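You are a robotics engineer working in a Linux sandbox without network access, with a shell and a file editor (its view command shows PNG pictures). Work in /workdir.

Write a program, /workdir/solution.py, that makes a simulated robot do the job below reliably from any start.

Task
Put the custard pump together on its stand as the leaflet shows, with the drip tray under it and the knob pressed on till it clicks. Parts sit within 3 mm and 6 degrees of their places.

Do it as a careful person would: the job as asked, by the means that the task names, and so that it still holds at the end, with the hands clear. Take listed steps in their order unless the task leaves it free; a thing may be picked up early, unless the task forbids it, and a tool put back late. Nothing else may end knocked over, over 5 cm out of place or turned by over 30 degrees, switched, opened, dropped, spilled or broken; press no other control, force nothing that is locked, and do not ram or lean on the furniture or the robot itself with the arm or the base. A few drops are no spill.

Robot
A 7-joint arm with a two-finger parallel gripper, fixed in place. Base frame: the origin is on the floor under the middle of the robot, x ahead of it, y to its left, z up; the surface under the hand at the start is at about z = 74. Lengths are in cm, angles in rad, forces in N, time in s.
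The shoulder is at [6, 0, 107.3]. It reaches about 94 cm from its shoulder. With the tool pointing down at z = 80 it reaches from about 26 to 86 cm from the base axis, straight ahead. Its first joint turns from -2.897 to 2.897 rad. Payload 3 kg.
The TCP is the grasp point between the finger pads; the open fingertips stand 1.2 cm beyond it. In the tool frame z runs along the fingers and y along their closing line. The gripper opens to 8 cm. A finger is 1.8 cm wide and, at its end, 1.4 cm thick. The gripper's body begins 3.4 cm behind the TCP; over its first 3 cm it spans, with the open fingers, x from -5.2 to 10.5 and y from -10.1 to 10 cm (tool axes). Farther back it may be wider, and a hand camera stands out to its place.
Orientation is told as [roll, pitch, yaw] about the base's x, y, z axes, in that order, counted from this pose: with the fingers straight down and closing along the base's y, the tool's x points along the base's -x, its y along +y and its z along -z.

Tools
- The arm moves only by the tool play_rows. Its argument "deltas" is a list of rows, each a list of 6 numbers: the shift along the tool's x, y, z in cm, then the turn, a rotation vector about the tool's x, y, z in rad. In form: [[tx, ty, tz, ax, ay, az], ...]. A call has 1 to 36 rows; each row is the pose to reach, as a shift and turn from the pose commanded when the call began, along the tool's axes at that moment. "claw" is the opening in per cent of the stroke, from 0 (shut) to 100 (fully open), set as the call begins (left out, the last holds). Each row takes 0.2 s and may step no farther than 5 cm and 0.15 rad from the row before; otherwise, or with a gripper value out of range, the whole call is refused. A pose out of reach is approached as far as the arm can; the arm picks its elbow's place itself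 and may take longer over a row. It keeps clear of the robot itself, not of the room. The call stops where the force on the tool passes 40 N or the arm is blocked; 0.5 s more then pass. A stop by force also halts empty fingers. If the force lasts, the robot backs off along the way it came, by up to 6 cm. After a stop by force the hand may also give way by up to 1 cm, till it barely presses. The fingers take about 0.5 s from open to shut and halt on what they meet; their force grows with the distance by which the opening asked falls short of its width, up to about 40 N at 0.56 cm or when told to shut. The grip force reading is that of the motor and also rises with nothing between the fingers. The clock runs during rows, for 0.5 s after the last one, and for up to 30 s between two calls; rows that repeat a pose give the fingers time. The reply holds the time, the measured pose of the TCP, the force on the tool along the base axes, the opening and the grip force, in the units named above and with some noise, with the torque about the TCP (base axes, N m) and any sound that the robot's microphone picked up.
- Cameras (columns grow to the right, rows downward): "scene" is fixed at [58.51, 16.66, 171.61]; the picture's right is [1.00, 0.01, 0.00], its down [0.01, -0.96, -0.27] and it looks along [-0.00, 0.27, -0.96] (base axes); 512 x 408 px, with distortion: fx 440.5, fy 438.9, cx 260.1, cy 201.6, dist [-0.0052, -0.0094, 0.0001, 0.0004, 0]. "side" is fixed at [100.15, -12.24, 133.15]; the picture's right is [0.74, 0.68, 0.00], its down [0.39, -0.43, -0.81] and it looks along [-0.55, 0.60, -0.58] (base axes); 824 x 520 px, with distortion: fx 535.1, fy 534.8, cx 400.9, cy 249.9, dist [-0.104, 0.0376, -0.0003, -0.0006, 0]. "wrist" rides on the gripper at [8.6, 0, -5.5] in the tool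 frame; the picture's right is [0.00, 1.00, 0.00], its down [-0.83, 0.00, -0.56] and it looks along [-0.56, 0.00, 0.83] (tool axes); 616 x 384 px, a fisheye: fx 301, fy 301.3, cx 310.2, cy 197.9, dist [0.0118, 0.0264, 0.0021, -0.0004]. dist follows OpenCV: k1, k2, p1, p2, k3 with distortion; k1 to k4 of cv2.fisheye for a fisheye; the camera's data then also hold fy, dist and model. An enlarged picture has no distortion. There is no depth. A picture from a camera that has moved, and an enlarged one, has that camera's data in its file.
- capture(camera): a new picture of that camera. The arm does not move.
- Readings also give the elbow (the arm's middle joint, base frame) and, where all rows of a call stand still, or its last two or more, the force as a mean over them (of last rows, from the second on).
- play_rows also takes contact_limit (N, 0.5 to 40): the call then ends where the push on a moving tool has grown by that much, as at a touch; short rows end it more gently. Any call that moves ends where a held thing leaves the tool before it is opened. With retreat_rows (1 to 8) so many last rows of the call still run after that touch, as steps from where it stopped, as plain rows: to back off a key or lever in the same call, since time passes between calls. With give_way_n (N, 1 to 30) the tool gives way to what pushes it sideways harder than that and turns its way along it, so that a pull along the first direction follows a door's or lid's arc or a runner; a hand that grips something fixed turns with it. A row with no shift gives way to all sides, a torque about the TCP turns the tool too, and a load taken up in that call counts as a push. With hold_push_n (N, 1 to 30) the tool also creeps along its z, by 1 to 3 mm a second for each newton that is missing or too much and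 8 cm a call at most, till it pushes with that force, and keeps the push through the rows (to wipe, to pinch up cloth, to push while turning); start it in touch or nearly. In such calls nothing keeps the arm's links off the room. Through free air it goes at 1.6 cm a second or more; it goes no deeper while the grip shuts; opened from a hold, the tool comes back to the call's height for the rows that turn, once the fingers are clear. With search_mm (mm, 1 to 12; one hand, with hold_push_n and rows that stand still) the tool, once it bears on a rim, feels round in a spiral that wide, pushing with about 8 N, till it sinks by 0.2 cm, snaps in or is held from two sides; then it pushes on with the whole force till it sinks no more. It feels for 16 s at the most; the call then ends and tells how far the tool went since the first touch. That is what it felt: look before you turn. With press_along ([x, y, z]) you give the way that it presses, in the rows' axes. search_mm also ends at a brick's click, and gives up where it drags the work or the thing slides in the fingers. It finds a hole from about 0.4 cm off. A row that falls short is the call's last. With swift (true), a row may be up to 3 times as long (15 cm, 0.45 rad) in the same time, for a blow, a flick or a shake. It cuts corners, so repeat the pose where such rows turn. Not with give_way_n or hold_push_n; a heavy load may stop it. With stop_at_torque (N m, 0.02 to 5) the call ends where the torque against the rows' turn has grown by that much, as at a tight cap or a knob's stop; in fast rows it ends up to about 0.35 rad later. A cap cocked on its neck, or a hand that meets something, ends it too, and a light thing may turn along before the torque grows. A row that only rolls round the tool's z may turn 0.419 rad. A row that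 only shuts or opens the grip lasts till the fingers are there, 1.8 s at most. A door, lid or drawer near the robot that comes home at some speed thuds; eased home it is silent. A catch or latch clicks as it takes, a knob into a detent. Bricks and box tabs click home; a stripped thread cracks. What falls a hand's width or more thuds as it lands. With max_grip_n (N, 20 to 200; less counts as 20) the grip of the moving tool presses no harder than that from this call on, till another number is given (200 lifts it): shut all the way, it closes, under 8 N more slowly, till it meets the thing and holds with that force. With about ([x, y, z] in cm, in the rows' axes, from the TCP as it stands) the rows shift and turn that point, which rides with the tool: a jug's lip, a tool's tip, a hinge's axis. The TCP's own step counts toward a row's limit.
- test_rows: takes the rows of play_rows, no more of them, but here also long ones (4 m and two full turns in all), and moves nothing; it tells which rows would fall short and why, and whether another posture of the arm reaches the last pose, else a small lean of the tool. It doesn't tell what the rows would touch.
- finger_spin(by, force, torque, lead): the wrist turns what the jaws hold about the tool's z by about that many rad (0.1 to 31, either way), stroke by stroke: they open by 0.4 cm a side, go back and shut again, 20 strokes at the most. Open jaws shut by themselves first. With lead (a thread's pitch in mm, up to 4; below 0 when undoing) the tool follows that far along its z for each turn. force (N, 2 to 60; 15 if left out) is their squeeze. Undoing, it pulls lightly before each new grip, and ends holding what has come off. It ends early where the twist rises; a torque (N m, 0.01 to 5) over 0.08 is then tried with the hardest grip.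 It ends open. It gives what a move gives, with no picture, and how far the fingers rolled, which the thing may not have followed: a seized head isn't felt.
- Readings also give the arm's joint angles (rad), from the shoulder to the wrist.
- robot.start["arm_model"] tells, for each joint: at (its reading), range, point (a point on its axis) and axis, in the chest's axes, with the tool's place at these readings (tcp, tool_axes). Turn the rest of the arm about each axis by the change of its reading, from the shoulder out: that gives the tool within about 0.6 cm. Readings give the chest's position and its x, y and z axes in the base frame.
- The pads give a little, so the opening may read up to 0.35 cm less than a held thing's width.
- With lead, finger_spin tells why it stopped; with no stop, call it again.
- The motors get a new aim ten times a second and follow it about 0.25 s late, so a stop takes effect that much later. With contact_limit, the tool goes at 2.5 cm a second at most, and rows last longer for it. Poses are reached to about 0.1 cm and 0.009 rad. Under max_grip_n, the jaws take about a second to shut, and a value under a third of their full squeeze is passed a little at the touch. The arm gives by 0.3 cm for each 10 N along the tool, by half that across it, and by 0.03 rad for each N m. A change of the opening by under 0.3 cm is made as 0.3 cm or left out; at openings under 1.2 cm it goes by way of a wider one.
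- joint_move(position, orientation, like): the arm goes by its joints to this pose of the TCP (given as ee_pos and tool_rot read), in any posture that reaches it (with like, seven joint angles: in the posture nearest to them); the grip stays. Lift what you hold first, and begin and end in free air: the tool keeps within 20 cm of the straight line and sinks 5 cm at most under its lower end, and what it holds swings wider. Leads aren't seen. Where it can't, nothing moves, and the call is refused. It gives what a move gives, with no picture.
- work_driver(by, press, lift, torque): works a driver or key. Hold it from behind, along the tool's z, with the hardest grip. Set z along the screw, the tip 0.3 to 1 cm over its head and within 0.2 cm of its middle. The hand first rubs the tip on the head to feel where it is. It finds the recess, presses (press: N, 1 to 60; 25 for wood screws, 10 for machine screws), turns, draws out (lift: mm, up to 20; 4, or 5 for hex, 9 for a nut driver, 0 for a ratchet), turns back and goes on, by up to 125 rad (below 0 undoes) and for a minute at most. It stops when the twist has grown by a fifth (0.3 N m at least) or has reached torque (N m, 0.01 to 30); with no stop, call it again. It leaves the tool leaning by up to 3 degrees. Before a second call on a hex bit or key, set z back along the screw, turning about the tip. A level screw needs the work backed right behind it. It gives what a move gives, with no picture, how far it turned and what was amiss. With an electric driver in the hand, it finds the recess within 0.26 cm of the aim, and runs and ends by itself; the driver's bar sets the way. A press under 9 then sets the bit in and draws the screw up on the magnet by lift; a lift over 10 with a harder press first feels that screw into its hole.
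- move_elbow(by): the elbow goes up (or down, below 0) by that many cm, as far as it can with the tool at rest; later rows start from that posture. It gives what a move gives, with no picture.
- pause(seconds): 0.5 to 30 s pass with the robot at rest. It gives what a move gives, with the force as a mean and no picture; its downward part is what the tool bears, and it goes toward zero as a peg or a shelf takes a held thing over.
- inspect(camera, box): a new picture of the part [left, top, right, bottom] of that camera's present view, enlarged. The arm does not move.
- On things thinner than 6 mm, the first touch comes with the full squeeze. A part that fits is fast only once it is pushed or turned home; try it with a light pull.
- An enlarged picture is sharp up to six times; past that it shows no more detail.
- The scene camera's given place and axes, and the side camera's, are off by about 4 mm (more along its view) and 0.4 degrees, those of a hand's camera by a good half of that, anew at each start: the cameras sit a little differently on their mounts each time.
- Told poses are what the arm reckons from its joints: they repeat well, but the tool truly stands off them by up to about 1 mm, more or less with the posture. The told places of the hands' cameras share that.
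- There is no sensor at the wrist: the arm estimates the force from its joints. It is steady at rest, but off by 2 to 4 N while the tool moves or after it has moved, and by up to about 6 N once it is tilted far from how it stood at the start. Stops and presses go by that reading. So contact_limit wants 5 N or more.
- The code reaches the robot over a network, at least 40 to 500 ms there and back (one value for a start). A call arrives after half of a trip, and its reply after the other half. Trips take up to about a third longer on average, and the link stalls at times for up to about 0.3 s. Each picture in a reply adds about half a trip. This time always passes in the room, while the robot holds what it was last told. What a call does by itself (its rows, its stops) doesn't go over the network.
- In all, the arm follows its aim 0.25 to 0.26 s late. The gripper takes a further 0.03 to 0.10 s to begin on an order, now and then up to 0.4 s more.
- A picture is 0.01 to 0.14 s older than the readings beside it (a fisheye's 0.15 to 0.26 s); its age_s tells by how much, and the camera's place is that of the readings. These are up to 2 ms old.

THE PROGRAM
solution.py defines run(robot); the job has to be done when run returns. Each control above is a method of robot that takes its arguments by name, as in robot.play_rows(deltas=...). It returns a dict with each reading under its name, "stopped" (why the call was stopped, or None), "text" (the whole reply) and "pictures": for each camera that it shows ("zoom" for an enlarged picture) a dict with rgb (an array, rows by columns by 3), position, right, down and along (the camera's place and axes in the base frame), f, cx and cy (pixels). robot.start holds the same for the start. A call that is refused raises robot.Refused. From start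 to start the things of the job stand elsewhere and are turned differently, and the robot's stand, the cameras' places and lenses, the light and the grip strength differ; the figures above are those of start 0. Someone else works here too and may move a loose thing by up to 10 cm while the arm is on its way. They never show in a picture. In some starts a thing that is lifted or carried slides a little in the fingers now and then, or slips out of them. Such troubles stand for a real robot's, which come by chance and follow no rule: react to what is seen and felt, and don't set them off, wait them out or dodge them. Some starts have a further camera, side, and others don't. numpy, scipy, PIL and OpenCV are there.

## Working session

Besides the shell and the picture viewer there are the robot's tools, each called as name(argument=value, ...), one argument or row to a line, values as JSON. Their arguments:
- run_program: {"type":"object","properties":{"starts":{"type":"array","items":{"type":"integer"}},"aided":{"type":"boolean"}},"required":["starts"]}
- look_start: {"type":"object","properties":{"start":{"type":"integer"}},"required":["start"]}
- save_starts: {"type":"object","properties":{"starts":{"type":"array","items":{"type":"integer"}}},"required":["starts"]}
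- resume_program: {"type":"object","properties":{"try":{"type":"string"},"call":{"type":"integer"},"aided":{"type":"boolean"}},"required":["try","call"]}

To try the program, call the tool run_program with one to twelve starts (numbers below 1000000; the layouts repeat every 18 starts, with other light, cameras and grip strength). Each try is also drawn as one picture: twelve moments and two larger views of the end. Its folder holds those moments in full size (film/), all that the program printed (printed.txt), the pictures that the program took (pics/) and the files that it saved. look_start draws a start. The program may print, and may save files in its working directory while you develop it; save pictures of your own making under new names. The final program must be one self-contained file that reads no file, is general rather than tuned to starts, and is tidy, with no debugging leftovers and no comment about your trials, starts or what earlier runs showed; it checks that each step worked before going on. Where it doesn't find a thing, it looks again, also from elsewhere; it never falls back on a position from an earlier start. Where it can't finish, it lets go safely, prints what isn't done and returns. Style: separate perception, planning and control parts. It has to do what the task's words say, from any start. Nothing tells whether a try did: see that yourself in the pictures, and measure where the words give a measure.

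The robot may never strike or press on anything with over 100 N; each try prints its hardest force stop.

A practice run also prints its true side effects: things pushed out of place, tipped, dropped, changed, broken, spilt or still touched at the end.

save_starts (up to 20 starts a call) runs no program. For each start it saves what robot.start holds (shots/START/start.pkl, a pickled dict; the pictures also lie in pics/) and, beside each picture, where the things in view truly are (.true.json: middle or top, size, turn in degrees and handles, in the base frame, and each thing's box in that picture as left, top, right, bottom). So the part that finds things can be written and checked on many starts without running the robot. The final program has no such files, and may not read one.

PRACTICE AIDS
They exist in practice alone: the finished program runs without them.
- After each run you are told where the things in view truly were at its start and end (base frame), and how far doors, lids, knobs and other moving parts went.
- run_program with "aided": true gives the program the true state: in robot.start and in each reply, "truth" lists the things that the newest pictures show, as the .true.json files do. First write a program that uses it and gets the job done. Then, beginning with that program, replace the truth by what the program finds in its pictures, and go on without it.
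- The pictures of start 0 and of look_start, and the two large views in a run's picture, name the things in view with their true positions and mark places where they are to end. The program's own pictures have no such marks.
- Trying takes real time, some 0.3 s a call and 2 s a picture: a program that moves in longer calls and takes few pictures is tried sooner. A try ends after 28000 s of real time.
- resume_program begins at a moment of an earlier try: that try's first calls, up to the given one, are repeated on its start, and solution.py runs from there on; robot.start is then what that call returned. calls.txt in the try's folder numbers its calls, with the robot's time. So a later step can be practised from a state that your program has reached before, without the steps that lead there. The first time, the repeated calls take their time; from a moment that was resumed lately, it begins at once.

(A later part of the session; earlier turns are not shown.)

```bash
cd /workdir && cat src/p_job.py src/m_arm.py
```

```text
# ======================================================================================
# Control: the job, step by step
# ======================================================================================

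class Job:
    """Fits one part after another; after any trouble it frees the hand and looks again."""

    PATIENCE = 12
    TAMPING = {RING: 2.7, KNOB: 0.0}
    PROBES = 0.15 * np.array([(0, 0), (1, 0), (-1, 0), (0, 1), (0, -1)])

    def __init__(self, robot):
        self.troubles = (Trouble, robot.Refused, np.linalg.LinAlgError, cv2.error)
        self.arm = Arm(robot)
        self.scout = Scout(robot, self.arm)
        self.table = self.scout.table
        self.handled = None
        self.moves, self.setbacks = Counter(), Counter()

    def pick(self, kind, onward):
        """Takes a part in the way that suits what follows. A tray that it lies against has to be checked anew."""
        arm, table, self.handled = self.arm, self.table, kind
        choice = grasp(table, kind, onward)
        tools = planned(choice, f"the {kind.name} cannot be reached")
        hold, before = choice.load.hold, table.places[kind]
        arm.set_opening(hold.opening)
        arm.travel(table, tools[0])
        self.scout.look_at(kind)
        self.scout.check_neighbours(kind)
        place, on_pump = table.places[kind], table.on_pump(kind)
        turning = kind is TRAY or not is_upright(place)
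        above, grip = (place @ inverse(before) if turning else pose((place - before)[:3, 3])) @ tools[[0, -1]]
        if not on_pump and TRAY in table.fitted and table.touches_tray(kind):
            table.fitted.remove(TRAY)
        arm.move([blend(above, grip, 0.36)], 1.5)
        reached = arm.feel(shifted(grip, arm.lag())) < 0.25
        if reached:
            arm.grip(hold.squeeze_to)
        if not reached or abs(arm.width - hold.width) > 0.3:
            if reached:
                arm.set_opening(max(hold.opening, arm.width + 0.4))
            arm.move([above], 1.5)
            self.scout.vain_grips.append((kind, place))
            raise Trouble(f"the fingers did not {'close on' if reached else 'get down to'} the {kind.name}")
        missed = inverse(arm.tool) @ grip
        missed = pose(missed[:3, 3] * [1, 0, 1], turn(turn_vector(missed) * [0, 1, 0]))
        end = max(ends(kind, table.places.pop(kind)), key=lambda end: end[:, 2] @ (grip @ choice.load.place)[:, 2])
        arm.load = Load(kind, hold, missed @ inverse(grip) @ end, () if on_pump or lean(place) > 0.01 else (place,))
        arm.clicked = False
        self.scout.examined.discard(kind)
        self.scout.vain_grips.clear()
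        self.scout.check_load()
        arm.move(way_out(table, arm.load, arm.aim, on_pump), 0.8)
        self.scout.check_neighbours(kind)

    def let_go(self, place):
        """Opens the fingers round a part that should now be at a place."""
        load, self.arm.load = self.arm.load, None
        self.table.places[load.kind] = place
        self.arm.set_opening(max(load.hold.opening, self.arm.width + 0.4))

    def put_down(self, tools):
        arm = self.arm
        arm.travel(self.table, tools[0])
        arm.feel(shifted(tools[-1], (0.03 - SHORT) * UP), 0.3)
        self.let_go(arm.tool @ arm.load.place)
        arm.move(tools[:1], 1.0)
        arm.rise(LOOK_HEIGHT - HOVER)

    def put_aside(self, kind, spot):
        """Moves a part to a spot on the table; the tray takes along what has fallen into it."""
        arm, table, message = self.arm, self.table, f"the {kind.name} cannot be put down as it is held"
        strays = table.in_tray() if kind is TRAY else {}
        table.places = {other: place for other, place in table.places.items() if other not in strays}
        table.fitted = [other for other in table.fitted if other is not kind]
        self.pick(kind, lambda rest, load: way_down(rest, load, spot))
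        arm.travel(table, within_reach([shifted(planned(way_down(table, arm.load, spot), message)[0], HOVER * UP)])[0])
        self.scout.check_load()
        self.scout.check_neighbours(kind)
        self.put_down(planned(way_down(table, arm.load, spot), message))
        if lean(spot) < 0.01:
            table.places[kind] = spot
            self.scout.look_at(kind)
        else:
            self.scout.survey(kind)
        for stray, inside in strays.items():
            table.places[stray] = table.places[TRAY] @ inside
            self.scout.examined.add(TRAY)
            self.scout.survey(stray)

    def sight(self, kind):
        """Brings the held part near its seat, measures both and gives the way in."""
        arm, table = self.arm, self.table
        message = f"the {kind.name} cannot be put in as it is held"
        hover = planned(way_in(table, arm.load), message)[0]
        if kind is TRAY:
            points = carry(table.places[STAND], skeleton(STAND.shape)[::8])
        else:
            points = np.array([carry(place, [2.0, 0, 0]) for place in spun(pose(table.mouth(kind)), 12)])
        arm.travel(table, sighting_pose(table, arm.load, arm.opening, hover, self.scout.eyes.hand_lens, points))
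        self.scout.check_load()
        self.scout.measure_base(kind)
        self.scout.check_neighbours(table.base_of(kind))
        return planned(way_in(table, arm.load), message)

    def slide_in(self, way):
        """Slides the tray between the rails; False if it had to be taken back."""
        arm = self.arm
        arm.travel(self.table, way[0])
        arm.move([shifted(way[1], 0.5 * UP)], 1.0)
        trim, across = arm.lag(), self.table.places[STAND][:3, 0]
        for count, (before, tool) in enumerate(zip(way, way[1:]), 1):
            lowering = before[2, 3] > tool[2, 3] + 0.5
            for aside in (0, 0.25, -0.25, 0.5, -0.5) if lowering else (0,):
                if aside:
                    arm.move([shifted(tool, trim + aside * across + UP)], 0.8)
                if arm.feel(shifted(tool, trim + aside * across), 0.35) < (0.2 if lowering else 0.35):
                    trim = trim + aside * across
                    break
            else:
                arm.move(way[:count][::-1], 1.0)
                return False
        return True

    def lower_in(self, kind, way):
        """Lowers a round part over or into its base; False if it had to be taken back."""
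        arm, seat = self.arm, kind.seat
        aside = (self.table.mouth(kind) - self.table.seat(kind)[:3, 3]) * [1, 1, 0]
        over = shifted(way[-1], aside + (seat.travel - seat.drop) * UP)
        arm.travel(self.table, shifted(over, HOVER * UP))
        arm.move([shifted(over, 0.6 * UP)], 1.0)
        trim, depth = arm.lag(), 0.45 if kind is RING else 0.7
        for count, probe in enumerate(self.PROBES @ over[:3, :2].T * [1, 1, 0]):
            if count:
                arm.move([shifted(arm.aim, 0.4 * UP), shifted(over, trim + probe + 0.3 * UP)], 0.4)
            if arm.feel(shifted(over, trim + probe - depth * UP), 0.2) < 0.3:
                if kind is KNOB:
                    arm.press_until_click()
                elif kind is RING:
                    arm.stop_pressing()
                if kind in (RING, KNOB) or arm.feel(shifted(way[-1], trim + probe), 0.3) < 0.3:
                    return True
                break
        arm.rise(over[2, 3] + HOVER - arm.aim[2, 3], 0.8)
        return False

    def tamp(self, kind):
        """Pushes a part the rest of its way with the fingertips."""
        arm, opening = self.arm, self.TAMPING[kind]
        tools = planned(way_onto(self.table, kind, opening), f"the {kind.name} cannot be pushed home")
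        arm.set_opening(opening)
        arm.travel(self.table, tools[0])
        arm.feel(tools[-1], 0.3)
        if kind is KNOB:
            arm.press_until_click()
        arm.move(tools[:1], 1.5)
        arm.set_opening(kind.hold.opening)

    def settle(self, kind):
        """Counts a part as fitted if it is seen to be home, or can be pushed there."""
        home = self.scout.seated(kind)
        stuck = kind is RING and not home and kind in self.table.places
        if stuck or (kind is KNOB and home and not self.arm.clicked):
            self.tamp(kind)
            home = self.scout.seated(kind)
        if home and (kind is not KNOB or self.arm.clicked):
            self.table.fitted.append(kind)
            self.arm.clicked = False
        return kind in self.table.fitted

    def fit(self, kind):
        self.pick(kind, way_in)
        for _ in range(3):
            way = self.sight(kind)
            if self.slide_in(way) if kind is TRAY else self.lower_in(kind, way):
                self.let_go(self.table.seat(kind))
                self.arm.rise(LOOK_HEIGHT + kind.seat.travel * (kind.seat.onto == "plunger") / 2)
                if not self.settle(kind):
                    raise Trouble(f"the {kind.name} is not home")
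                return
        raise Trouble(f"the {kind.name} met something on its way in")

    def already_home(self, kind):
        """Looks whether a part that is on the pump, or nowhere to be seen, sits in its seat.

        A missing part may also have gone with its base. A knob that has clicked is never pulled off again.
        """
        if kind in self.table.places and not self.table.on_pump(kind):
            return False
        table = self.table.doubting(kind)
        for tool in viewing_poses(table, kind, table.seat(kind)[:3, 3], self.arm.opening, self.scout.eyes.hand_lens):
            self.arm.travel(table, tool)
            if self.settle(kind):
                return True
        if kind is KNOB and self.arm.clicked:
            raise Impasse("the knob has clicked, but is not seen to be home")
        if kind not in self.table.places:
            self.handled = self.table.base_of(kind)
            self.scout.measure_base(kind)
        return False

    def advance(self):
        """Takes the next step."""
        kind = self.table.next_part()
        if not self.scout.calibrated:
            self.scout.calibrate()
            return
        self.handled = kind
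        if self.already_home(kind):
            return
        bearable = AWKWARD + 2 * self.moves[kind]
        if kind not in self.table.places:
            self.scout.survey(kind)
            if kind not in self.table.places:
                raise Impasse(f"the {kind.name} is nowhere to be seen")
        elif self.moves[kind] < self.PATIENCE and (move := preparation(self.table, kind, bearable)):
            self.moves[kind] += 1
            self.put_aside(*move)
        else:
            self.fit(kind)

    def free_hand(self):
        """Puts down what the hand still holds, or notes where it was lost, and rises."""
        arm, table = self.arm, self.table
        if arm.holding():
            self.put_down(planned(way_to_rest(table, arm.load, arm.tool), "there is no room to put a part down"))
        elif arm.load is not None:
            self.let_go(upright(*(arm.tool @ arm.load.place)[:2, 3], table.level))
            arm.rise(5)

    def let_down(self):
        """Lowers what the hand holds until it bears on something, and opens the fingers."""
        arm = self.arm
        if arm.load is not None:
            arm.feel(shifted(arm.aim, (self.table.level - lowest(arm.load.kind.shape, arm.aim @ arm.load.place)) * UP))
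            self.let_go(arm.tool @ arm.load.place)

    def assemble(self):
        self.scout.find_stand()
        unsure = True
        while len(self.table.fitted) < len(STEPS):
            try:
                if unsure:
                    self.free_hand()
                    self.scout.survey(self.handled)
                    unsure = False
                self.advance()
            except self.troubles as trouble:
                self.setbacks[self.table.next_part()] += getattr(trouble, "weight", 2)
                if self.setbacks[self.table.next_part()] > self.PATIENCE:
                    raise Impasse(trouble) from trouble
                print(f"Looking again: {trouble}.")
                unsure = True

    def withdraw(self):
        """Leaves the hand empty and clear of everything."""
        for release in (self.free_hand, self.free_hand, self.let_down):
            try:
                release()
                self.arm.rise(6)
                return
            except self.troubles as trouble:
                print(f"While withdrawing: {trouble}.")


def run(robot):
    job = Job(robot)
    try:
        job.assemble()
    except (Impasse, *job.troubles) as reason:
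        print(f"Stopping: {reason}.")
    job.withdraw()
    left = [kind.name for kind in STEPS if kind not in job.table.fitted]
    print(f"Not done: fitting the {', '.join(left)}." if left else "The pump is assembled and the knob has clicked.")


# ======================================================================================
# Control: the arm and its gripper
# ======================================================================================

class Arm:
    """Moves the tool through poses given in the base frame."""

    ROW_TURN = 0.1
    ROWS = 28

    def __init__(self, robot):
        self.robot, self.opening, self.load, self.clicked = robot, STROKE, None, False
        self._note(robot.start)
        self.aim = self.tool

    def _note(self, reply):
        self.reply, self.width = reply, reply["gripper_width"]
        self.tool = pose(reply["ee_pos"], Rotation.from_euler("xyz", reply["tool_rot"]).as_matrix() @ DOWNWARD)
        self.clicked |= any(line.startswith("heard") and ("snap" in line or "click" in line)
                            for line in reply["text"].splitlines())

    def _halt(self):
        reason = self.reply["stopped"] or "out of reach"
        return Trouble(f"the arm stopped on its way ({reason})", weight=6 if "force" in reason else 2)

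    def lag(self):
        """By how much the tool stands beside its aim; added to the next aim, it makes up for that."""
        return (self.aim - self.tool)[:3, 3] * [1, 1, 0]

    def holding(self):
        load = self.load
        return load is not None and not load.lost and self.width > max(0.5 * load.hold.width, 0.12) - 0.05

    def play(self, tools, **options):
        """Plays one row for each pose; tells whether the last was reached without a stop."""
        rows = [np.r_[step[:3, 3], turn_vector(step)].tolist() for step in inverse(self.aim) @ np.array(tools)]
        self._note(self.robot.play_rows(deltas=rows, **options))
        distance, angle = gap(tools[-1], self.tool)
        ended = self.reply["stopped"] or "out of reach" in self.reply["text"]
        self.aim = self.tool if ended else tools[-1]
        if self.load is not None and "left the tool" in (self.reply["stopped"] or ""):
            self.load.lost = True
            raise Trouble(f"the {self.load.kind.name} has slipped out of the fingers")
        return not ended and distance < 1.0 and angle < 0.06

    def follow(self, tools, stride=3.5, **options):
        """Goes through the poses at `stride` a row, easing in and out; False if something stopped it."""
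        tools = [self.aim, *tools]
        sizes = [max(distance / stride, angle / self.ROW_TURN, 1e-6) for distance, angle in map(gap, tools, tools[1:])]
        marks = np.r_[0, np.cumsum(sizes)]
        ends = np.linspace(0, marks[-1], int(marks[-1] / self.ROWS) + 2)
        for begin, end in zip(ends, ends[1:]):
            count = int(end - begin) + (3 if stride > 1 else 1)
            speeds = np.minimum(np.minimum(np.arange(1, count + 1), np.arange(count, 0, -1)), 3 if stride > 1 else 1)
            spots = np.interp(begin + (end - begin) * np.cumsum(speeds) / speeds.sum(), marks, np.arange(len(marks)))
            indices = np.minimum(np.int32(spots), len(tools) - 2)
            rows = [blend(tools[index], tools[index + 1], spot - index) for index, spot in zip(indices, spots)]
            if not self.play(rows + rows[-1:], **options):
                return False
        return True

    def move(self, tools, stride=3.5):
        if not self.follow(tools, stride):
            raise self._halt()

    def feel(self, goal, stride=0.45, limit=7):
        """Moves slowly toward a pose until it is there or held up; tells by how much it fell short."""
        way, short = unit((goal - self.aim)[:3, 3]), np.inf
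        while True:
            unstopped = self.follow([goal], stride, contact_limit=limit)
            before, short = short, (goal - self.tool)[:3, 3] @ way
            if unstopped or short < 0.12 or before - short < 0.12:
                return short

    def press_until_click(self):
        """Presses down, harder each time, until a click has been heard."""
        for force in (20, 30, 36):
            if not self.clicked:
                self.follow([shifted(self.aim, -2.4 * UP)], 0.15, contact_limit=force)

    def stop_pressing(self):
        self.rise(max(self.tool[2, 3] - self.aim[2, 3], 0) + 0.04, 0.3)

    def rise(self, height, stride=1.5):
        self.move(within_reach([shifted(self.aim, height * UP)], min(0.8, Posture(self.aim[None]).spare[0])), stride)

    def set_opening(self, opening):
        self.opening = min(opening, STROKE)
        self.play([self.aim], claw=100 * self.opening / STROKE)

    def grip(self, opening):
        """Shuts the fingers; a soft part, which is not squeezed fully, gets time to spring back."""
        self.play([self.aim] * (6 if opening else 1), claw=100 * opening / STROKE)
        self.opening = self.width

    def swing(self, tools):
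        """Goes along the poses by the joints, in short moves that each end with the elbow on top."""
        joints = Posture(np.array([self.aim, *tools])).joints
        bent = np.r_[0, np.cumsum(np.abs(np.diff(joints[:, 1:6], axis=0)).max(axis=1))]
        stops = np.searchsorted(bent, np.linspace(0, bent[-1], int(bent[-1] / 0.45) + 2)[1:-1])
        drifted = [0] if abs(self.reply["joint angles"][2]) > 0.45 else []
        done = 0
        for index in [*drifted, *stops, len(tools)]:
            goal = tools[index - 1] if index else self.aim
            try:
                self._note(self.robot.joint_move(
                    position=goal[:3, 3].tolist(), like=joints[index].tolist(),
                    orientation=Rotation.from_matrix(goal[:3, :3] @ DOWNWARD).as_euler("xyz").tolist()))
                self.aim = self.tool
            except self.robot.Refused:
                self.move([*tools[done:index], goal])
            if self.reply["stopped"]:
                raise self._halt()
            done = index

    def travel(self, table, goal):
        """Goes to a pose by a clear route; with a load, smoothly all the way."""
        up, across, down = route(table, self.aim, goal, self.opening, self.load)
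        if self.load is not None or len(across) < 5:
            self.move([*up, *across, *down])
            return
        if len(up) > 1:
            self.move(up)
        self.swing(across)
        if len(down) > 1:
            self.move(down)
```

```bash
cd /workdir && cat src/g_table.py src/i_scout.py
```

```text
# ======================================================================================
# What is known of the table
# ======================================================================================

@dataclass
class Load:
    """A part in the hand, with its pose in the tool's axes and how the hand camera last saw it there.

    `vacated` holds the spot that it was taken from, if it can be put back there.
    """

    kind: Kind
    hold: Hold
    place: np.ndarray
    vacated: tuple = ()
    seen: Match = None
    lost: bool = False

    def shape(self):
        """The part's shape; a soft one is squashed between the pads."""
        if not self.hold.squeeze_to:
            return self.kind.shape
        squash = np.diag([1, self.hold.squeeze_to / 2 / self.kind.shape.radius, 1, 1])
        spin = pose(rotation=self.place[:3, :3])
        return Built((self.kind.shape, spin.T @ squash @ spin))

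    def balls(self):
        points = carry(self.place, skeleton(self.kind.shape))
        return np.c_[points, np.full(len(points), 0.05)]


@dataclass
class Table:
    """The table's height, each thing's place, the parts fitted so far and what else stands there.

    `ground` is the outline round all that has stood there, and so lies within the table's top.
    `maybe` holds solids that need not be there, but that the arm keeps clear of.
    """

    level: float
    places: dict
    fitted: list
    others: list
    ground: np.ndarray = None
    maybe: tuple = ()

    def solids(self, without=()):
        return [(kind.shape, place) for kind, place in self.places.items() if kind not in without] + self.others

    def obstacles(self):
        return [*self.solids(), *self.maybe]

    def centre(self):
        return self.places[STAND][:3, 3]

    def loose(self):
        return [kind for kind in STEPS if kind in self.places and kind not in self.fitted]

    def next_part(self):
        return next(kind for kind in STEPS if kind not in self.fitted)

    def in_tray(self):
        """The loose parts that lie in the tray, each with its place in the tray's axes."""
        others = [kind for kind in self.loose() if kind is not TRAY and TRAY in self.places]
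        local = {kind: inverse(self.places[TRAY]) @ self.places[kind] for kind in others}
        return {kind: place for kind, place in local.items() if np.abs(middle_of(kind.shape, place)).max() < 3.9}

    def touches_tray(self, kind):
        points = carry(inverse(self.places[TRAY]) @ self.places[kind], skeleton(kind.shape))
        return TRAY.shape.distance(points).min() < 0.5

    def on_pump(self, kind):
        offset = (self.places[kind] - self.seat(kind))[:3, 3]
        return np.hypot(*offset[:2]) < (8 if kind is TRAY else 3) and offset[2] > -1

    def underneath(self, kind):
        """The point that a part rests on, below its anchor."""
        place = self.places[kind]
        height = place[2, 3] if is_upright(place) else lowest(kind.shape, place)
        return np.r_[carry(place, kind.rest.anchor * UP)[:2], max(height, self.level)]

    def base_of(self, kind):
        """The kind that a part is put on or in."""
        return next(other for other in (STAND, *STEPS) if other.name == kind.seat.onto)

    def seat(self, kind):
        """The part's place in the finished pump: on its base and, within their play, toward the stand's hole."""
        stand, base = self.places[STAND], self.base_of(kind)
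        if kind is TRAY:
            return stand @ pose((HOLE[0], HOLE[1], kind.seat.height))
        hole = carry(stand, HOLE)[:2]
        middle = self.places[base][:2, 3] if base in self.fitted else hole
        return upright(*(middle + np.clip(hole - middle, -0.05, 0.05)), stand[2, 3] + kind.seat.height)

    def mouth(self, kind):
        """The point at which a part meets the one that it goes on."""
        base = self.base_of(kind)
        place = self.places[base] @ pose(HOLE * [1, 1, 0] * (base is STAND))
        height = self.seat(kind)[2, 3] + kind.seat.travel
        return carry(place, UP * (height - place[2, 3]) / place[2, 2])

    def hints(self, kind):
        """Leads to a missing part, as (likeness, point): where it last was, and the pump if that was near."""
        if kind not in self.places:
            return []
        point, seat = self.underneath(kind), self.seat(kind)[:3, 3]
        rises = (0, kind.seat.travel) if np.hypot(*(point - seat)[:2]) < 7 else ()
        measured = self.on_pump(kind) or not is_upright(self.places[kind])
        return [(0.3 + measured, point)] + [(0.5, seat + rise * UP) for rise in rises]

    def nooks(self, kind):
        """Leads to where a small part would not show from afar: the tray under the stand's arm."""
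        small = kind in (NOZZLE, RING, SPRING, KNOB)
        return [(0.25, carry(self.places[TRAY], 0.35 * UP))] if small and TRAY in self.fitted else []

    def at_step(self, kind):
        """The table as it will be when this part's turn has come."""
        earlier = list(STEPS[:STEPS.index(kind)])
        seats = {part: self.seat(part) for part in earlier if part not in self.fitted}
        return replace(self, places=self.places | seats, fitted=earlier)

    def with_place(self, kind, place):
        return replace(self, places=self.places | {kind: place})

    def without(self, kind):
        return replace(self, places={other: place for other, place in self.places.items() if other is not kind})

    def doubting(self, kind):
        """The table on which a part may or may not be at its place, and the next one anywhere on its way in."""
        due = self.next_part()
        maybe = [(due.shape, shifted(self.seat(due), rise * UP)) for rise in (0, due.seat.travel + 1)]
        if kind in self.places:
            maybe.append((kind.shape, self.places[kind]))
        return replace(self.without(kind), maybe=maybe)

    def note_ground(self):
        corners = np.vstack([carry(place, skeleton(shape)) for shape, place in self.solids()])
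        feet = np.float32(corners[corners[:, 2] < self.level + 2.6, :2])
        self.ground = cv2.convexHull(feet if self.ground is None else np.vstack([feet, self.ground]))[:, 0]

    def may_hold(self, point):
        """Whether a part could have rolled to a point: near the other things, and not behind the leaflet."""
        across, behind, _ = carry(inverse(self.others[0][1]), point)
        near = self.ground is None or cv2.pointPolygonTest(self.ground, point[:2].tolist(), True) > -14
        return near and (behind < 2 or abs(across) > LEAFLET_SIZE[0] / 2)

    def shift(self, shift):
        self.level += shift[2]
        self.places = {kind: shifted(place, shift) for kind, place in self.places.items()}
        self.others = [(shape, shifted(place, shift)) for shape, place in self.others]

    def move_stand(self, place):
        """The parts on the stand go along with it."""
        motion = place @ inverse(self.places[STAND])
        for kind in (STAND, *self.fitted, *filter(self.on_pump, self.loose())):
            self.places[kind] = motion @ self.places[kind]


# ======================================================================================
# Perception: keeping the record of the table true
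# ======================================================================================

class Search:
    """Leads to a missing part as (likeness, point), the points looked at so far and the best fit there."""

    def __init__(self, hints, nooks):
        self.hints, self.leads, self.tried, self.best = hints, hints + nooks, [], Match(None, 0.0)

    def add(self, leads):
        """Takes up the best of some leads; they count for less the farther they are from where the part was."""
        def weighed(likeness, point):
            away = min((np.linalg.norm(point - hint) for _, hint in self.hints), default=0.0)
            return likeness / (1 + (away / 18) ** 2), point

        self.leads += sorted((weighed(*lead) for lead in leads), key=lambda lead: -lead[0])[:3]

    def next_point(self):
        fresh = [lead for lead in self.leads if all(np.linalg.norm(lead[1] - point) > 2.0 for point in self.tried)]
        if not fresh:
            return None
        self.tried.append(max(fresh, key=lambda lead: lead[0])[1])
        return self.tried[-1]


class Scout:
    """Takes the arm where the cameras can see, and writes what they show into the table's record."""

    def __init__(self, robot, arm):
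        self.arm, self.eyes = arm, Eyes(robot, arm)
        self.table = Table(TABLE_LEVEL, {}, [], [])
        self.examined, self.missed, self.regrips, self.vain_grips = set(), {}, Counter(), []
        self.calibrated = False

    def solids(self, without):
        """What may hide a thing from the hand camera."""
        load = self.arm.load
        held = [] if load is None or load.kind is without else [(load.kind.shape, self.arm.tool @ load.place)]
        return self.table.solids([without]) + held

    def find_stand(self):
        """Finds the stand and the leaflet behind it, if need be after turning the arm aside."""
        azimuth, radius, height, *rest = to_polar(self.arm.aim)
        for aside in (0, -0.5, 0.5):
            if aside:
                self.arm.swing([from_polar([azimuth + aside, min(radius, 38), max(height, TABLE_LEVEL + 32), *rest])])
            for camera in self.eyes.fixed:
                lens = self.eyes.lens(camera)
                middle = lens.eye + lens.camera[:3, 2] * (TABLE_LEVEL - lens.eye[2]) / lens.camera[2, 2]
                place = self.eyes.find(camera, self.eyes.overview(camera, middle, 55, []), STAND)
                if place is not None:
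                    leaflet = self.eyes.overview(camera, place[:3, 3], 48, []).find_leaflet(place[:3, 3])
                    self.table.places[STAND] = place
                    self.table.others.append((LEAFLET, leaflet.place))
                    return
        raise Impasse("the stand is not to be seen")

    def viewpoints(self):
        """Brings the arm to one place after another, and names the cameras to look with from each."""
        for tool in parking_poses(self.table, self.eyes.lens("scene").eye):
            self.arm.travel(self.table, tool)
            yield self.eyes.fixed
        for tool in lookouts(self.table):
            self.arm.travel(self.table, tool)
            yield ["wrist"]

    def survey(self, doubtful=None):
        """Finds the loose parts. A doubtful one, or one that stands nowhere, is looked at closely."""
        table = self.table
        self.examined.discard(doubtful)
        found = {kind for kind in table.places if kind is STAND or kind in table.fitted
                 or kind in self.examined or kind in STEPS and kind is not doubtful and table.on_pump(kind)}
        searches = {kind: Search(table.hints(kind), table.nooks(kind)) for kind in STEPS if kind not in found}
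        for count, cameras in enumerate(self.viewpoints()):
            if self.arm.opening < STROKE:
                self.arm.set_opening(STROKE)
            if count == 0:
                self.follow_stand()
            for camera in cameras:
                if any(kind not in found for kind in STEPS):
                    self.look_over(camera, found, searches, doubtful)
            for kind, search in searches.items():
                if kind not in found and (count or kind is doubtful) and self.follow_leads(kind, search):
                    self.note_examined(kind, search, found)
            if all(kind in found for kind in STEPS):
                break
        for kind, search in searches.items():
            if kind not in found and search.best.score > 0.75 * clear_score(kind):
                self.note_examined(kind, search, found)
            elif kind not in found and kind is not table.next_part() and kind in table.places and table.on_pump(kind):
                raise Impasse(f"the {kind.name} was on the pump and cannot be made out")
        table.places = {kind: place for kind, place in table.places.items() if kind in found}
        table.note_ground()

    def note_examined(self, kind, search, found):
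        self.table.places[kind] = search.best.place
        self.examined.add(kind)
        found.add(kind)

    def follow_stand(self):
        """Notes where the stand is now, if it has been moved."""
        before = self.table.places[STAND]
        place = self.eyes.find("scene", self.eyes.overview("scene", before[:3, 3], 30, []), STAND, before)
        if place is not None and gap(place, before)[1] < np.pi / 2:
            self.table.move_stand(place)

    def look_over(self, camera, found, searches, doubtful):
        """Adds what stands in one camera's picture to the things found, and leads to the searches."""
        table = self.table
        solids = [(kind.shape, place) for kind, place in table.places.items() if kind in found and kind is not RING]
        overview = self.eyes.overview(camera, table.centre(), 46, solids + table.others)
        for kind in FINDING_ORDER:
            if kind is HOLDER and len(table.others) == 1:
                self.note_tartlets(overview)
            if kind in found:
                continue
            pocketed = kind is PLUNGER and HOLDER in found
            place = self.eyes.find_in_holder(camera, table.places[HOLDER]) if pocketed else None
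            if place is not None:
                table.places[HOLDER] = place @ pose(-POCKET)
            else:
                place = self.eyes.find(camera, overview, kind, table.places.get(kind))
            if place is not None and kind is doubtful:
                searches[kind].leads.append((1.0, place[:3, 3]))
            elif place is not None:
                table.places[kind] = place
                found.add(kind)
                if kind is not RING:
                    overview.cover(kind.shape, place)
        earlier = self.eyes.lens(camera) if camera in self.eyes.fixed else None
        for kind, search in searches.items():
            if kind not in found:
                search.add([lead for lead in overview.strays(kind, Built(*solids), earlier) if table.may_hold(lead[1])])

    def note_tartlets(self, overview):
        for match in overview.find(TARTLET, 6):
            if match.score > TARTLET.look.least:
                self.table.others += [(TARTLET.shape, match.place), (UNDER_TARTLET, match.place)]
                overview.cover(TARTLET.shape, match.place)

    def follow_leads(self, kind, search):
        """Examines the two best leads; True once a fit leaves no doubt, or little while other leads came to nothing."""
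        for _ in range(2):
            if (point := search.next_point()) is not None:
                search.best = best_of([search.best, self.examine(kind, point)])
            if search.best.score > clear_score(kind) * max(1.05 - 0.08 * len(search.tried), 0.75):
                return True
        return False

    def examine(self, kind, point):
        """Looks from two sides for a part that may rest in any way near a point.

        A fit counts for less where the fingers have reached for the part in vain.
        """
        table, views = self.table.doubting(kind), []
        reach = np.linalg.norm(skeleton(kind.shape) - kind.rest.anchor * UP, axis=1).max() + 3
        for tool in viewing_poses(table, kind, point, self.arm.opening, self.eyes.hand_lens):
            self.arm.travel(table, tool)
            views.append(self.eyes.zoom("wrist", [point + UP], reach, table.solids()))
        if not views:
            return Match(None, 0.0)
        match = measure_fallen(views, kind, point, table.level)
        if kind is LID and all(sieve_shows(view, match.place) for view in views):
            return Match(None, 0.0)
        misses = sum(other is kind and gap(match.place, place)[0] < 6 for other, place in self.vain_grips)
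        return Match(match.place, match.score * 0.93 ** misses)

    def calibrate(self):
        """Finds the hand camera's mount from views of a big round part from several sides."""
        table = self.table
        plans = {kind: calibration_poses(table, kind) for kind in (LID, SIEVE) if kind in table.places}
        if not plans:
            raise Trouble("neither the lid nor the sieve is to be seen")
        kind = min(plans, key=lambda kind: sum(min(choice.cost, 20) for choice in plans[kind]))
        views, places = [], [table.places[kind]]
        for choice in plans[kind]:
            if choice.tools is not None:
                self.arm.travel(table, choice.tools[0])
                views.append(self.eyes.close("wrist", kind.shape, places[-1], 1.8, self.solids(kind)))
                match = locate(views[-1], kind.shape, places[-1:], 1.8, np.array([1, 1, 0.3, 0, 0, 0]))
                if match.score < 0.2:
                    raise Trouble(f"the {kind.name} is not where it was")
                places.append(match.place)
        self.eyes.mounts["wrist"], place, disagreement = calibrate(views, kind.shape, places[1:], table.level)
        if disagreement > 0.25:
            self.eyes.mounts["wrist"] = np.eye(4)
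            raise Trouble(f"the views of the {kind.name} do not agree")
        shift = (place - table.places[kind])[:3, 3]
        self.eyes.realign("scene", shift)
        table.shift(shift)
        self.calibrated = True

    def fit_resting(self, kind, span):
        place = self.table.places[kind]
        view = self.eyes.close("wrist", kind.shape, place, span + 0.4, self.solids(kind))
        return measure_resting(view, kind, place, span)

    def look_at(self, kind):
        """Measures a loose part from where the hand is."""
        match = self.fit_resting(kind, 1.2)
        if match.score < clear_score(kind) * (0.5 if kind in self.examined else 1):
            raise Trouble(f"the {kind.name} is not as it was")
        self.table.places[kind] = match.place

    def check_neighbours(self, measured):
        """Makes sure that nothing has been moved round a thing just measured. No place is doubted twice."""
        view = self.eyes.whole("wrist")
        for kind, place in self.table.without(measured).places.items():
            if kind in self.table.fitted or (kind in self.missed and same_place(kind, place, self.missed[kind])):
                continue
            view.screens = Built(*self.solids(kind), *finger_screens(self.arm.width, self.arm.tool))
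            if is_gone(view, kind, place):
                self.missed[kind] = place
                self.examined.discard(kind)
                raise Trouble(f"the {kind.name} is not where it was")

    def measure_base(self, kind):
        """Measures what a part goes on. If that is not in its place, it no longer counts as fitted."""
        table, base = self.table, self.table.base_of(kind)
        if base is PLUNGER:
            view = self.eyes.zoom("wrist", [table.mouth(kind), table.mouth(kind) - 4 * UP], 2.0, self.solids(base))
            match = measure_rod(view, table.places[base])
        else:
            match = self.fit_resting(base, 1.2 if base is STAND else 0.6)
        if match.score < 0.15:
            if base in table.fitted:
                del table.fitted[table.fitted.index(base):]
            raise Trouble(f"the {base.name} is not where it was")
        if base is STAND:
            table.move_stand(match.place)
        else:
            table.places[base] = match.place

    def check_load(self):
        """Makes sure that the part is in the hand, and notes where if it has slid.

        Only the fingers' opening tells of a part behind the stand's arm, of the black knob in the hand's shadow
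        and of a lid that hangs by its skirt.
        """
        load, tool = self.arm.load, self.arm.tool
        view = self.eyes.close("wrist", load.kind.shape, tool @ load.place, 1.5)
        stand = Built((STAND.shape, self.table.places[STAND]))
        screened = hidden(carry(tool, [PAD_PIVOT * UP]), view.eye, stand, 10.0).all()
        load.lost = load.hold.squeeze_to > 0 and not screened and not ring_is_near(view, tool @ load.place)
        if not self.arm.holding():
            raise Trouble(f"the {load.kind.name} has slipped out of the fingers")
        if screened:
            return
        match = measure_held(view, load, tool)
        seen = Match(inverse(tool) @ match.place, match.score)
        least = (0.12 if load.seen is None else 0.45 * load.seen.score) / (1 + self.regrips[load.kind])
        only_felt = load.kind is KNOB or (load.kind is LID and load.hold.point != LID.hold.point)
        if seen.score < least and not only_felt:
            self.regrips[load.kind] += 1
            raise Trouble(f"the {load.kind.name} is not in the fingers as it should be")
        if load.seen is None:
            load.seen = seen
        elif np.any(np.greater(gap(load.seen.place, seen.place), (0.15, 0.025))):
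            load.place, load.seen = seen.place @ inverse(load.seen.place) @ load.place, seen

    def seated(self, kind):
        """Looks whether a part is home, and if so notes it there."""
        table, seat = self.table, self.table.seat(kind)
        if kind is SPRING:
            barrel = table.places[BARREL]
            home = spring_is_in(self.eyes.close("wrist", BARREL.shape, barrel, 1.0), barrel)
        else:
            view = self.eyes.close("wrist", kind.shape, seat, 1.5, self.solids(kind))
            match = measure_seated(view, kind, seat)
            if kind in (SIEVE, LID):
                seen = match.score > 0.2 and sieve_shows(view, seat) == (kind is SIEVE)
            else:
                seen = match.score > 0.28
            home = seen and gap(match.place, seat)[0] < 0.3 and lean(match.place) < (0.16 if kind is PLUNGER else 0.06)
            seat = match.place if kind is PLUNGER else seat
        if home:
            table.places[kind] = seat
        return home
```

```bash
cd /workdir && cat src/c_parts.py
```

```text
# ======================================================================================
# The pump's parts and the other things on the table
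# ======================================================================================

@dataclass(frozen=True)
class Look:
    """How a thing shows from above: a band of one colour at one height. `least` is the score that tells it."""

    least: float
    colour: str
    height: float
    inner: float
    outer: float
    rim: float = 0.0
    turns: int = 1


@dataclass(frozen=True)
class Hold:
    """Where the fingers take a part (in its own axes), how wide it is there and their opening.

    A soft part is squeezed only so far. The fingers close along the part's y, unless the hold is `crosswise`.
    In a `snug` hold one finger fills the part's hole: the tool cannot be tilted, and the part cannot slide sideways.
    `leeway` is how much nearer than usual the hand may come to other things.
    """

    point: tuple
    width: float
    opening: float
    squeeze_to: float = 0.0
    crosswise: bool = False
    snug: bool = False
    leeway: float = 0.0

    def tight(self):
        """The same hold with the fingers opened no more than they must."""
        return replace(self, opening=self.opening - (0.3 if self.squeeze_to else 0.55) * (self.opening - self.width))


@dataclass(frozen=True)
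class Rest:
    """How a part may lie after a fall, and how the pads can take it then.

    `leans` are those of its axis, and let go at a lean of `rights` it stands up by itself (in degrees).
    `colour` shows most at `anchor`, a height on that axis.
    """

    leans: tuple
    rights: float
    colour: str
    anchor: float
    holds: tuple = ()
    reversible: bool = False


@dataclass(frozen=True)
class Seat:
    """Where a part's foot sits over the stand's foot, what it slides on, and for how far.

    A part is let go `drop` above its seat where the hand cannot follow it all the way.
    """

    height: float
    onto: str
    travel: float
    drop: float = 0.0


@dataclass(frozen=True, eq=False)
class Kind:
    name: str
    shape: object
    look: Look
    hold: Hold = None
    seat: Seat = None
    rest: Rest = None
    other_holds: tuple = ()


TABLE_LEVEL = 74.0
HOLE = np.array([0.0, -2.0, 7.6])
BORE = Turned([(0.85, 0), (1.3, 0), (1.3, 1.2), (0.95, 1.2), (0.85, 1.1)], smooth=(1, 2))
STAND = Kind(
    "stand",
    Built(Slab((-6.5, 6.5), (-8, 8), (0.3, 1.41), 0.15),
          Slab((4.2, 4.9), (-5.0, 2.7), (1.4, 2.02)), Slab((-4.9, -4.2), (-5.0, 2.7), (1.4, 2.02)),
          Slab((-4.2, 4.2), (2.15, 2.7), (1.4, 2.02)),
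          Pierced(Slab((-2.1, 2.1), (-4.2, 7.4), (6.4, 7.6), 1.1), HOLE[:2], 1.1),
          (BORE, pose(HOLE - 1.2 * UP)),
          (Turned([(0, 0), (1.2, 0), (1.2, 5), (0, 5)], smooth=(1, 2)), pose((0, 5.4, 1.4)))),
    Look(0.5, "blue", 2.0, 0.0, 6.5, turns=36))

TRAY = Kind(
    "drip tray",
    Built(Slab((-4, 4), (-4, 4), (0.27, 1.38), 0.72, wall=0.27), Floor((-3.9, 3.9), (-3.9, 3.9), (0.05, 0.35), 0.72),
          Slab((-0.68, 0.68), (-7.2, -3.9), (0.18, 1.8), 0.15)),
    Look(0.75, "white", 1.0, 0.0, 4.0, turns=36),
    Hold((0, -5.9, 1.55), 1.35, 3.2, crosswise=True), Seat(1.4, "stand", 6.8), Rest((0,), 0, "white", 0.7),
    (Hold((0, 3.87, 1.7), 0.25, 2.0), *(Hold((side, 0, 1.7), 0.25, 2.0, crosswise=True) for side in (-3.87, 3.87))))
NOZZLE = Kind(
    "nozzle",
    Turned([(0, 0), (0.48, 0), (0.8, 0.9), (0.8, 2.6), (1.2, 2.6), (1.2, 4.65), (1.05, 4.8), (0.5, 4.8),
            (0.5, 4.0), (0, 4.0)], smooth=(8,)),
    Look(0.7, "yellow", 4.6, 0.0, 1.2, 1.2),
    Hold((0, 0, 4.3), 2.35, 3.8), Seat(5.0, "stand", 2.6),
    Rest((0, 90, 180), 0, "yellow", 2.8,
         (Hold((0, 0, 3.9), 2.35, 3.8), Hold((0, 0, 1.2), 1.55, 3.2), Hold((0, 0, 2.4), 4.75, 6.0, crosswise=True))))
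RING = Kind(
    "seal ring",
    Turned([(1.35, 0), (1.85, 0), (1.9, 0.05), (1.9, 0.75), (1.85, 0.8), (1.35, 0.8), (1.25, 0.7), (1.25, 0.1)],
           smooth=(0, 1, 4)),
    Look(0.6, "red", 0.7, 1.25, 1.9, 1.9),
    Hold((0, 1.44, 1.6), 0.85, 1.45, snug=True), Seat(7.6, "nozzle", 2.2, drop=2.2),
    Rest((0, 90), 45, "red", 0.4, (Hold((0, 0, 0.6), 2.75, 5.2, squeeze_to=2.75),), reversible=True),
    (Hold((0, 0, 1.33), 2.75, 5.2, squeeze_to=2.75),))
BARREL = Kind(
    "barrel",
    Turned([(1.4, 0), (1.7, 0), (1.7, 5.15), (1.66, 5.2), (1.4, 5.2), (1.27, 5.06), (1.27, 0.14)],
           smooth=(0, 3, 6)),
    Look(0.75, "dark", 5.1, 0.0, 1.25, 1.6),
    Hold((0, 0, 4.4), 3.35, 4.8), Seat(8.4, "nozzle", 1.4),
    Rest((0, 90), 20, "steel", 2.6, (Hold((0, 0, 3.8), 3.35, 4.8), Hold((0, 0, 2.6), 5.15, 6.4, crosswise=True)),
         reversible=True))
SPRING = Kind(
    "spring", Coil(0.985, 0.16, 2.64, 5),
    Look(0.4, "green", 2.0, 0.5, 1.15, turns=8),
    Hold((0, 0, 2.7), 2.2, 3.7), Seat(9.8, "barrel", 3.8, drop=2.7),
    Rest((0, 90), 24, "green", 1.3, (Hold((0, 0, 2.35), 2.2, 3.7), Hold((0, 0, 1.3), 2.6, 4.0, crosswise=True)),
         reversible=True))
HOPPER = Kind(
    "hopper",
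    Turned([(1.9, 0), (2.2, 0), (2.2, 2.0), (5.3, 4.6), (5.3, 7.2), (5.12, 7.2), (5.05, 7.13), (5.05, 4.85),
            (1.3, 1.8), (1.3, 1.4), (1.76, 1.4), (1.76, 0.14)], smooth=(0, 5, 9, 10, 11)),
    Look(0.6, "", 7.2, 0.0, 5.3, 5.2),
    Hold((0, 5.15, 6.6), 0.35, 2.4), Seat(12.2, "barrel", 1.4),
    Rest((0, 56, 90, 180), 14, "steel", 4.3, tuple(Hold((0, side, 6.3), 0.35, 2.4) for side in (-5.15, 5.15))))
PLUNGER = Kind(
    "plunger",
    Turned([(0, 0), (1.05, 0), (1.2, 0.15), (1.2, 2.0), (0.5, 2.15), (0.5, 11.05), (0.35, 11.2), (0, 11.2)],
           smooth=(1, 4)),
    Look(0.75, "white", 2.5, 0.5, 1.2, 1.25),
    Hold((0, 0, 10.3), 0.95, 2.6), Seat(12.4, "hopper", 1.6),
    Rest((0, 94), 0, "white", 1.5,
         (*(Hold((0, 0, height), 0.95, 2.6) for height in (10.3, 8.0, 5.5, 3.6)), Hold((0, 0, 1.1), 2.35, 3.8))))
SIEVE = Kind(
    "sieve",
    Turned([(0.68, 0), (4.86, 0), (4.86, 0.95), (4.52, 0.95), (4.52, 0.3), (0.9, 0.3), (0.9, 2.08), (0.68, 2.1),
            (0.55, 1.95), (0.55, 0.13)], smooth=(0, 5, 9)),
    Look(0.7, "yellow", 0.9, 0.0, 4.85, 4.85),
    Hold((0, 0, 2.45), 1.7, 3.2), Seat(16.8, "plunger", 6.8, drop=1.7), Rest((0, 180), 40, "yellow", 0.5))
LID = Kind(
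    "lid",
    Turned([(0.7, 0.6), (4.5, 0.6), (4.5, 0), (4.8, 0), (4.95, 0.15), (4.95, 0.6), (5.41, 0.6), (5.41, 0.89),
            (5.32, 1.01), (1.1, 1.0), (1.1, 2.55), (1.05, 2.6), (0.76, 2.6), (0.55, 2.4), (0.55, 0.75)],
           smooth=(0, 1, 2, 3, 5, 9, 11, 14)),
    Look(0.9, "white", 1.0, 1.2, 5.4, 5.4),
    Hold((0, 0, 2.55), 2.1, 3.6), Seat(18.8, "plunger", 4.2),
    Rest((0, 180), 72, "white", 0.8, tuple(Hold((0, side, -0.27), 0.3, 2.0) for side in (-4.72, 4.72))))
KNOB = Kind(
    "knob",
    Turned([(0.66, 0), (1.2, 0), (1.2, 1.0), (1.65, 1.0), (1.9, 1.25), (1.9, 2.19), (1.4, 2.7), (0, 2.7),
            (0, 1.05), (0.52, 1.05), (0.52, 0.14)], smooth=(0, 2, 6, 9, 10)),
    Look(0.8, "dark", 2.2, 0.0, 1.9, 1.9),
    Hold((0, 0, 2.1), 3.65, 5.2), Seat(22.55, "plunger", 1.05),
    Rest((0, 58, 90, 180), 20, "dark", 1.5,
         (Hold((0, 0, 1.7), 3.65, 5.2), Hold((0, 0, -0.2), 2.35, 3.9), Hold((0, 0, 1.35), 2.65, 4.4, crosswise=True))))

STEPS = (TRAY, NOZZLE, RING, BARREL, SPRING, HOPPER, PLUNGER, SIEVE, LID, KNOB)

HOLDER = Kind(
    "parts holder",
    Built(Pierced(Slab((-5.5, 5.5), (-2.25, 2.25), (0, 2.3), 0.6), (2.75, 0), 1.4)),
    Look(0.65, "brown", 2.0, 0.0, 2.6, turns=36))
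FINDING_ORDER = (SIEVE, LID, HOLDER, PLUNGER, HOPPER, TRAY, RING, SPRING, KNOB, NOZZLE, BARREL)
POCKET = np.array([2.75, 0.0, 0.5])
TARTLET = Kind(
    "tartlet", Turned([(0, 0.4), (1.8, 0.4), (2.55, 2.5), (1.9, 2.7), (0, 2.7)], smooth=(1,)),
    Look(1.0, "yellow", 2.5, 0.0, 1.8, 1.9))
UNDER_TARTLET = Turned([(0, 0), (6, 0), (6, 0.8), (0, 0.8)])
LEAFLET_SIZE = np.array([42.0, 30.3])
LEAFLET_SLOPE = np.radians(62)
LEAFLET = Built((Slab((-21, 21), (0, LEAFLET_SIZE[1]), (-0.2, 0)), pose((0, 0, 0.15), turn([LEAFLET_SLOPE, 0, 0]))))


def is_upright(place):
    return lean(place) < 0.35


def resting(kind, point, angle, yaw):
    """The place of a part that rests at a point, anchor over it, with its axis leaning by an angle toward yaw."""
    place = pose(rotation=turn(yaw * UP) @ turn([0, angle, 0])) @ pose(-kind.rest.anchor * UP)
    return shifted(place, point - (lowest(kind.shape, place) if angle else place[2, 3]) * UP)


def ends(kind, place):
    """A part's place, and the same room filled the other way up if both its ends are alike."""
    return [place, place @ pose(kind.shape.height * UP, turn([np.pi, 0, 0]))] if kind.rest.reversible else [place]


def squared(place, direction):
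    """A round part's place, spun about its axis so that its y comes nearest to a direction."""
    return place @ upright(0, 0, 0, heading(direction @ place[:3, :3]) - np.pi / 2)
```

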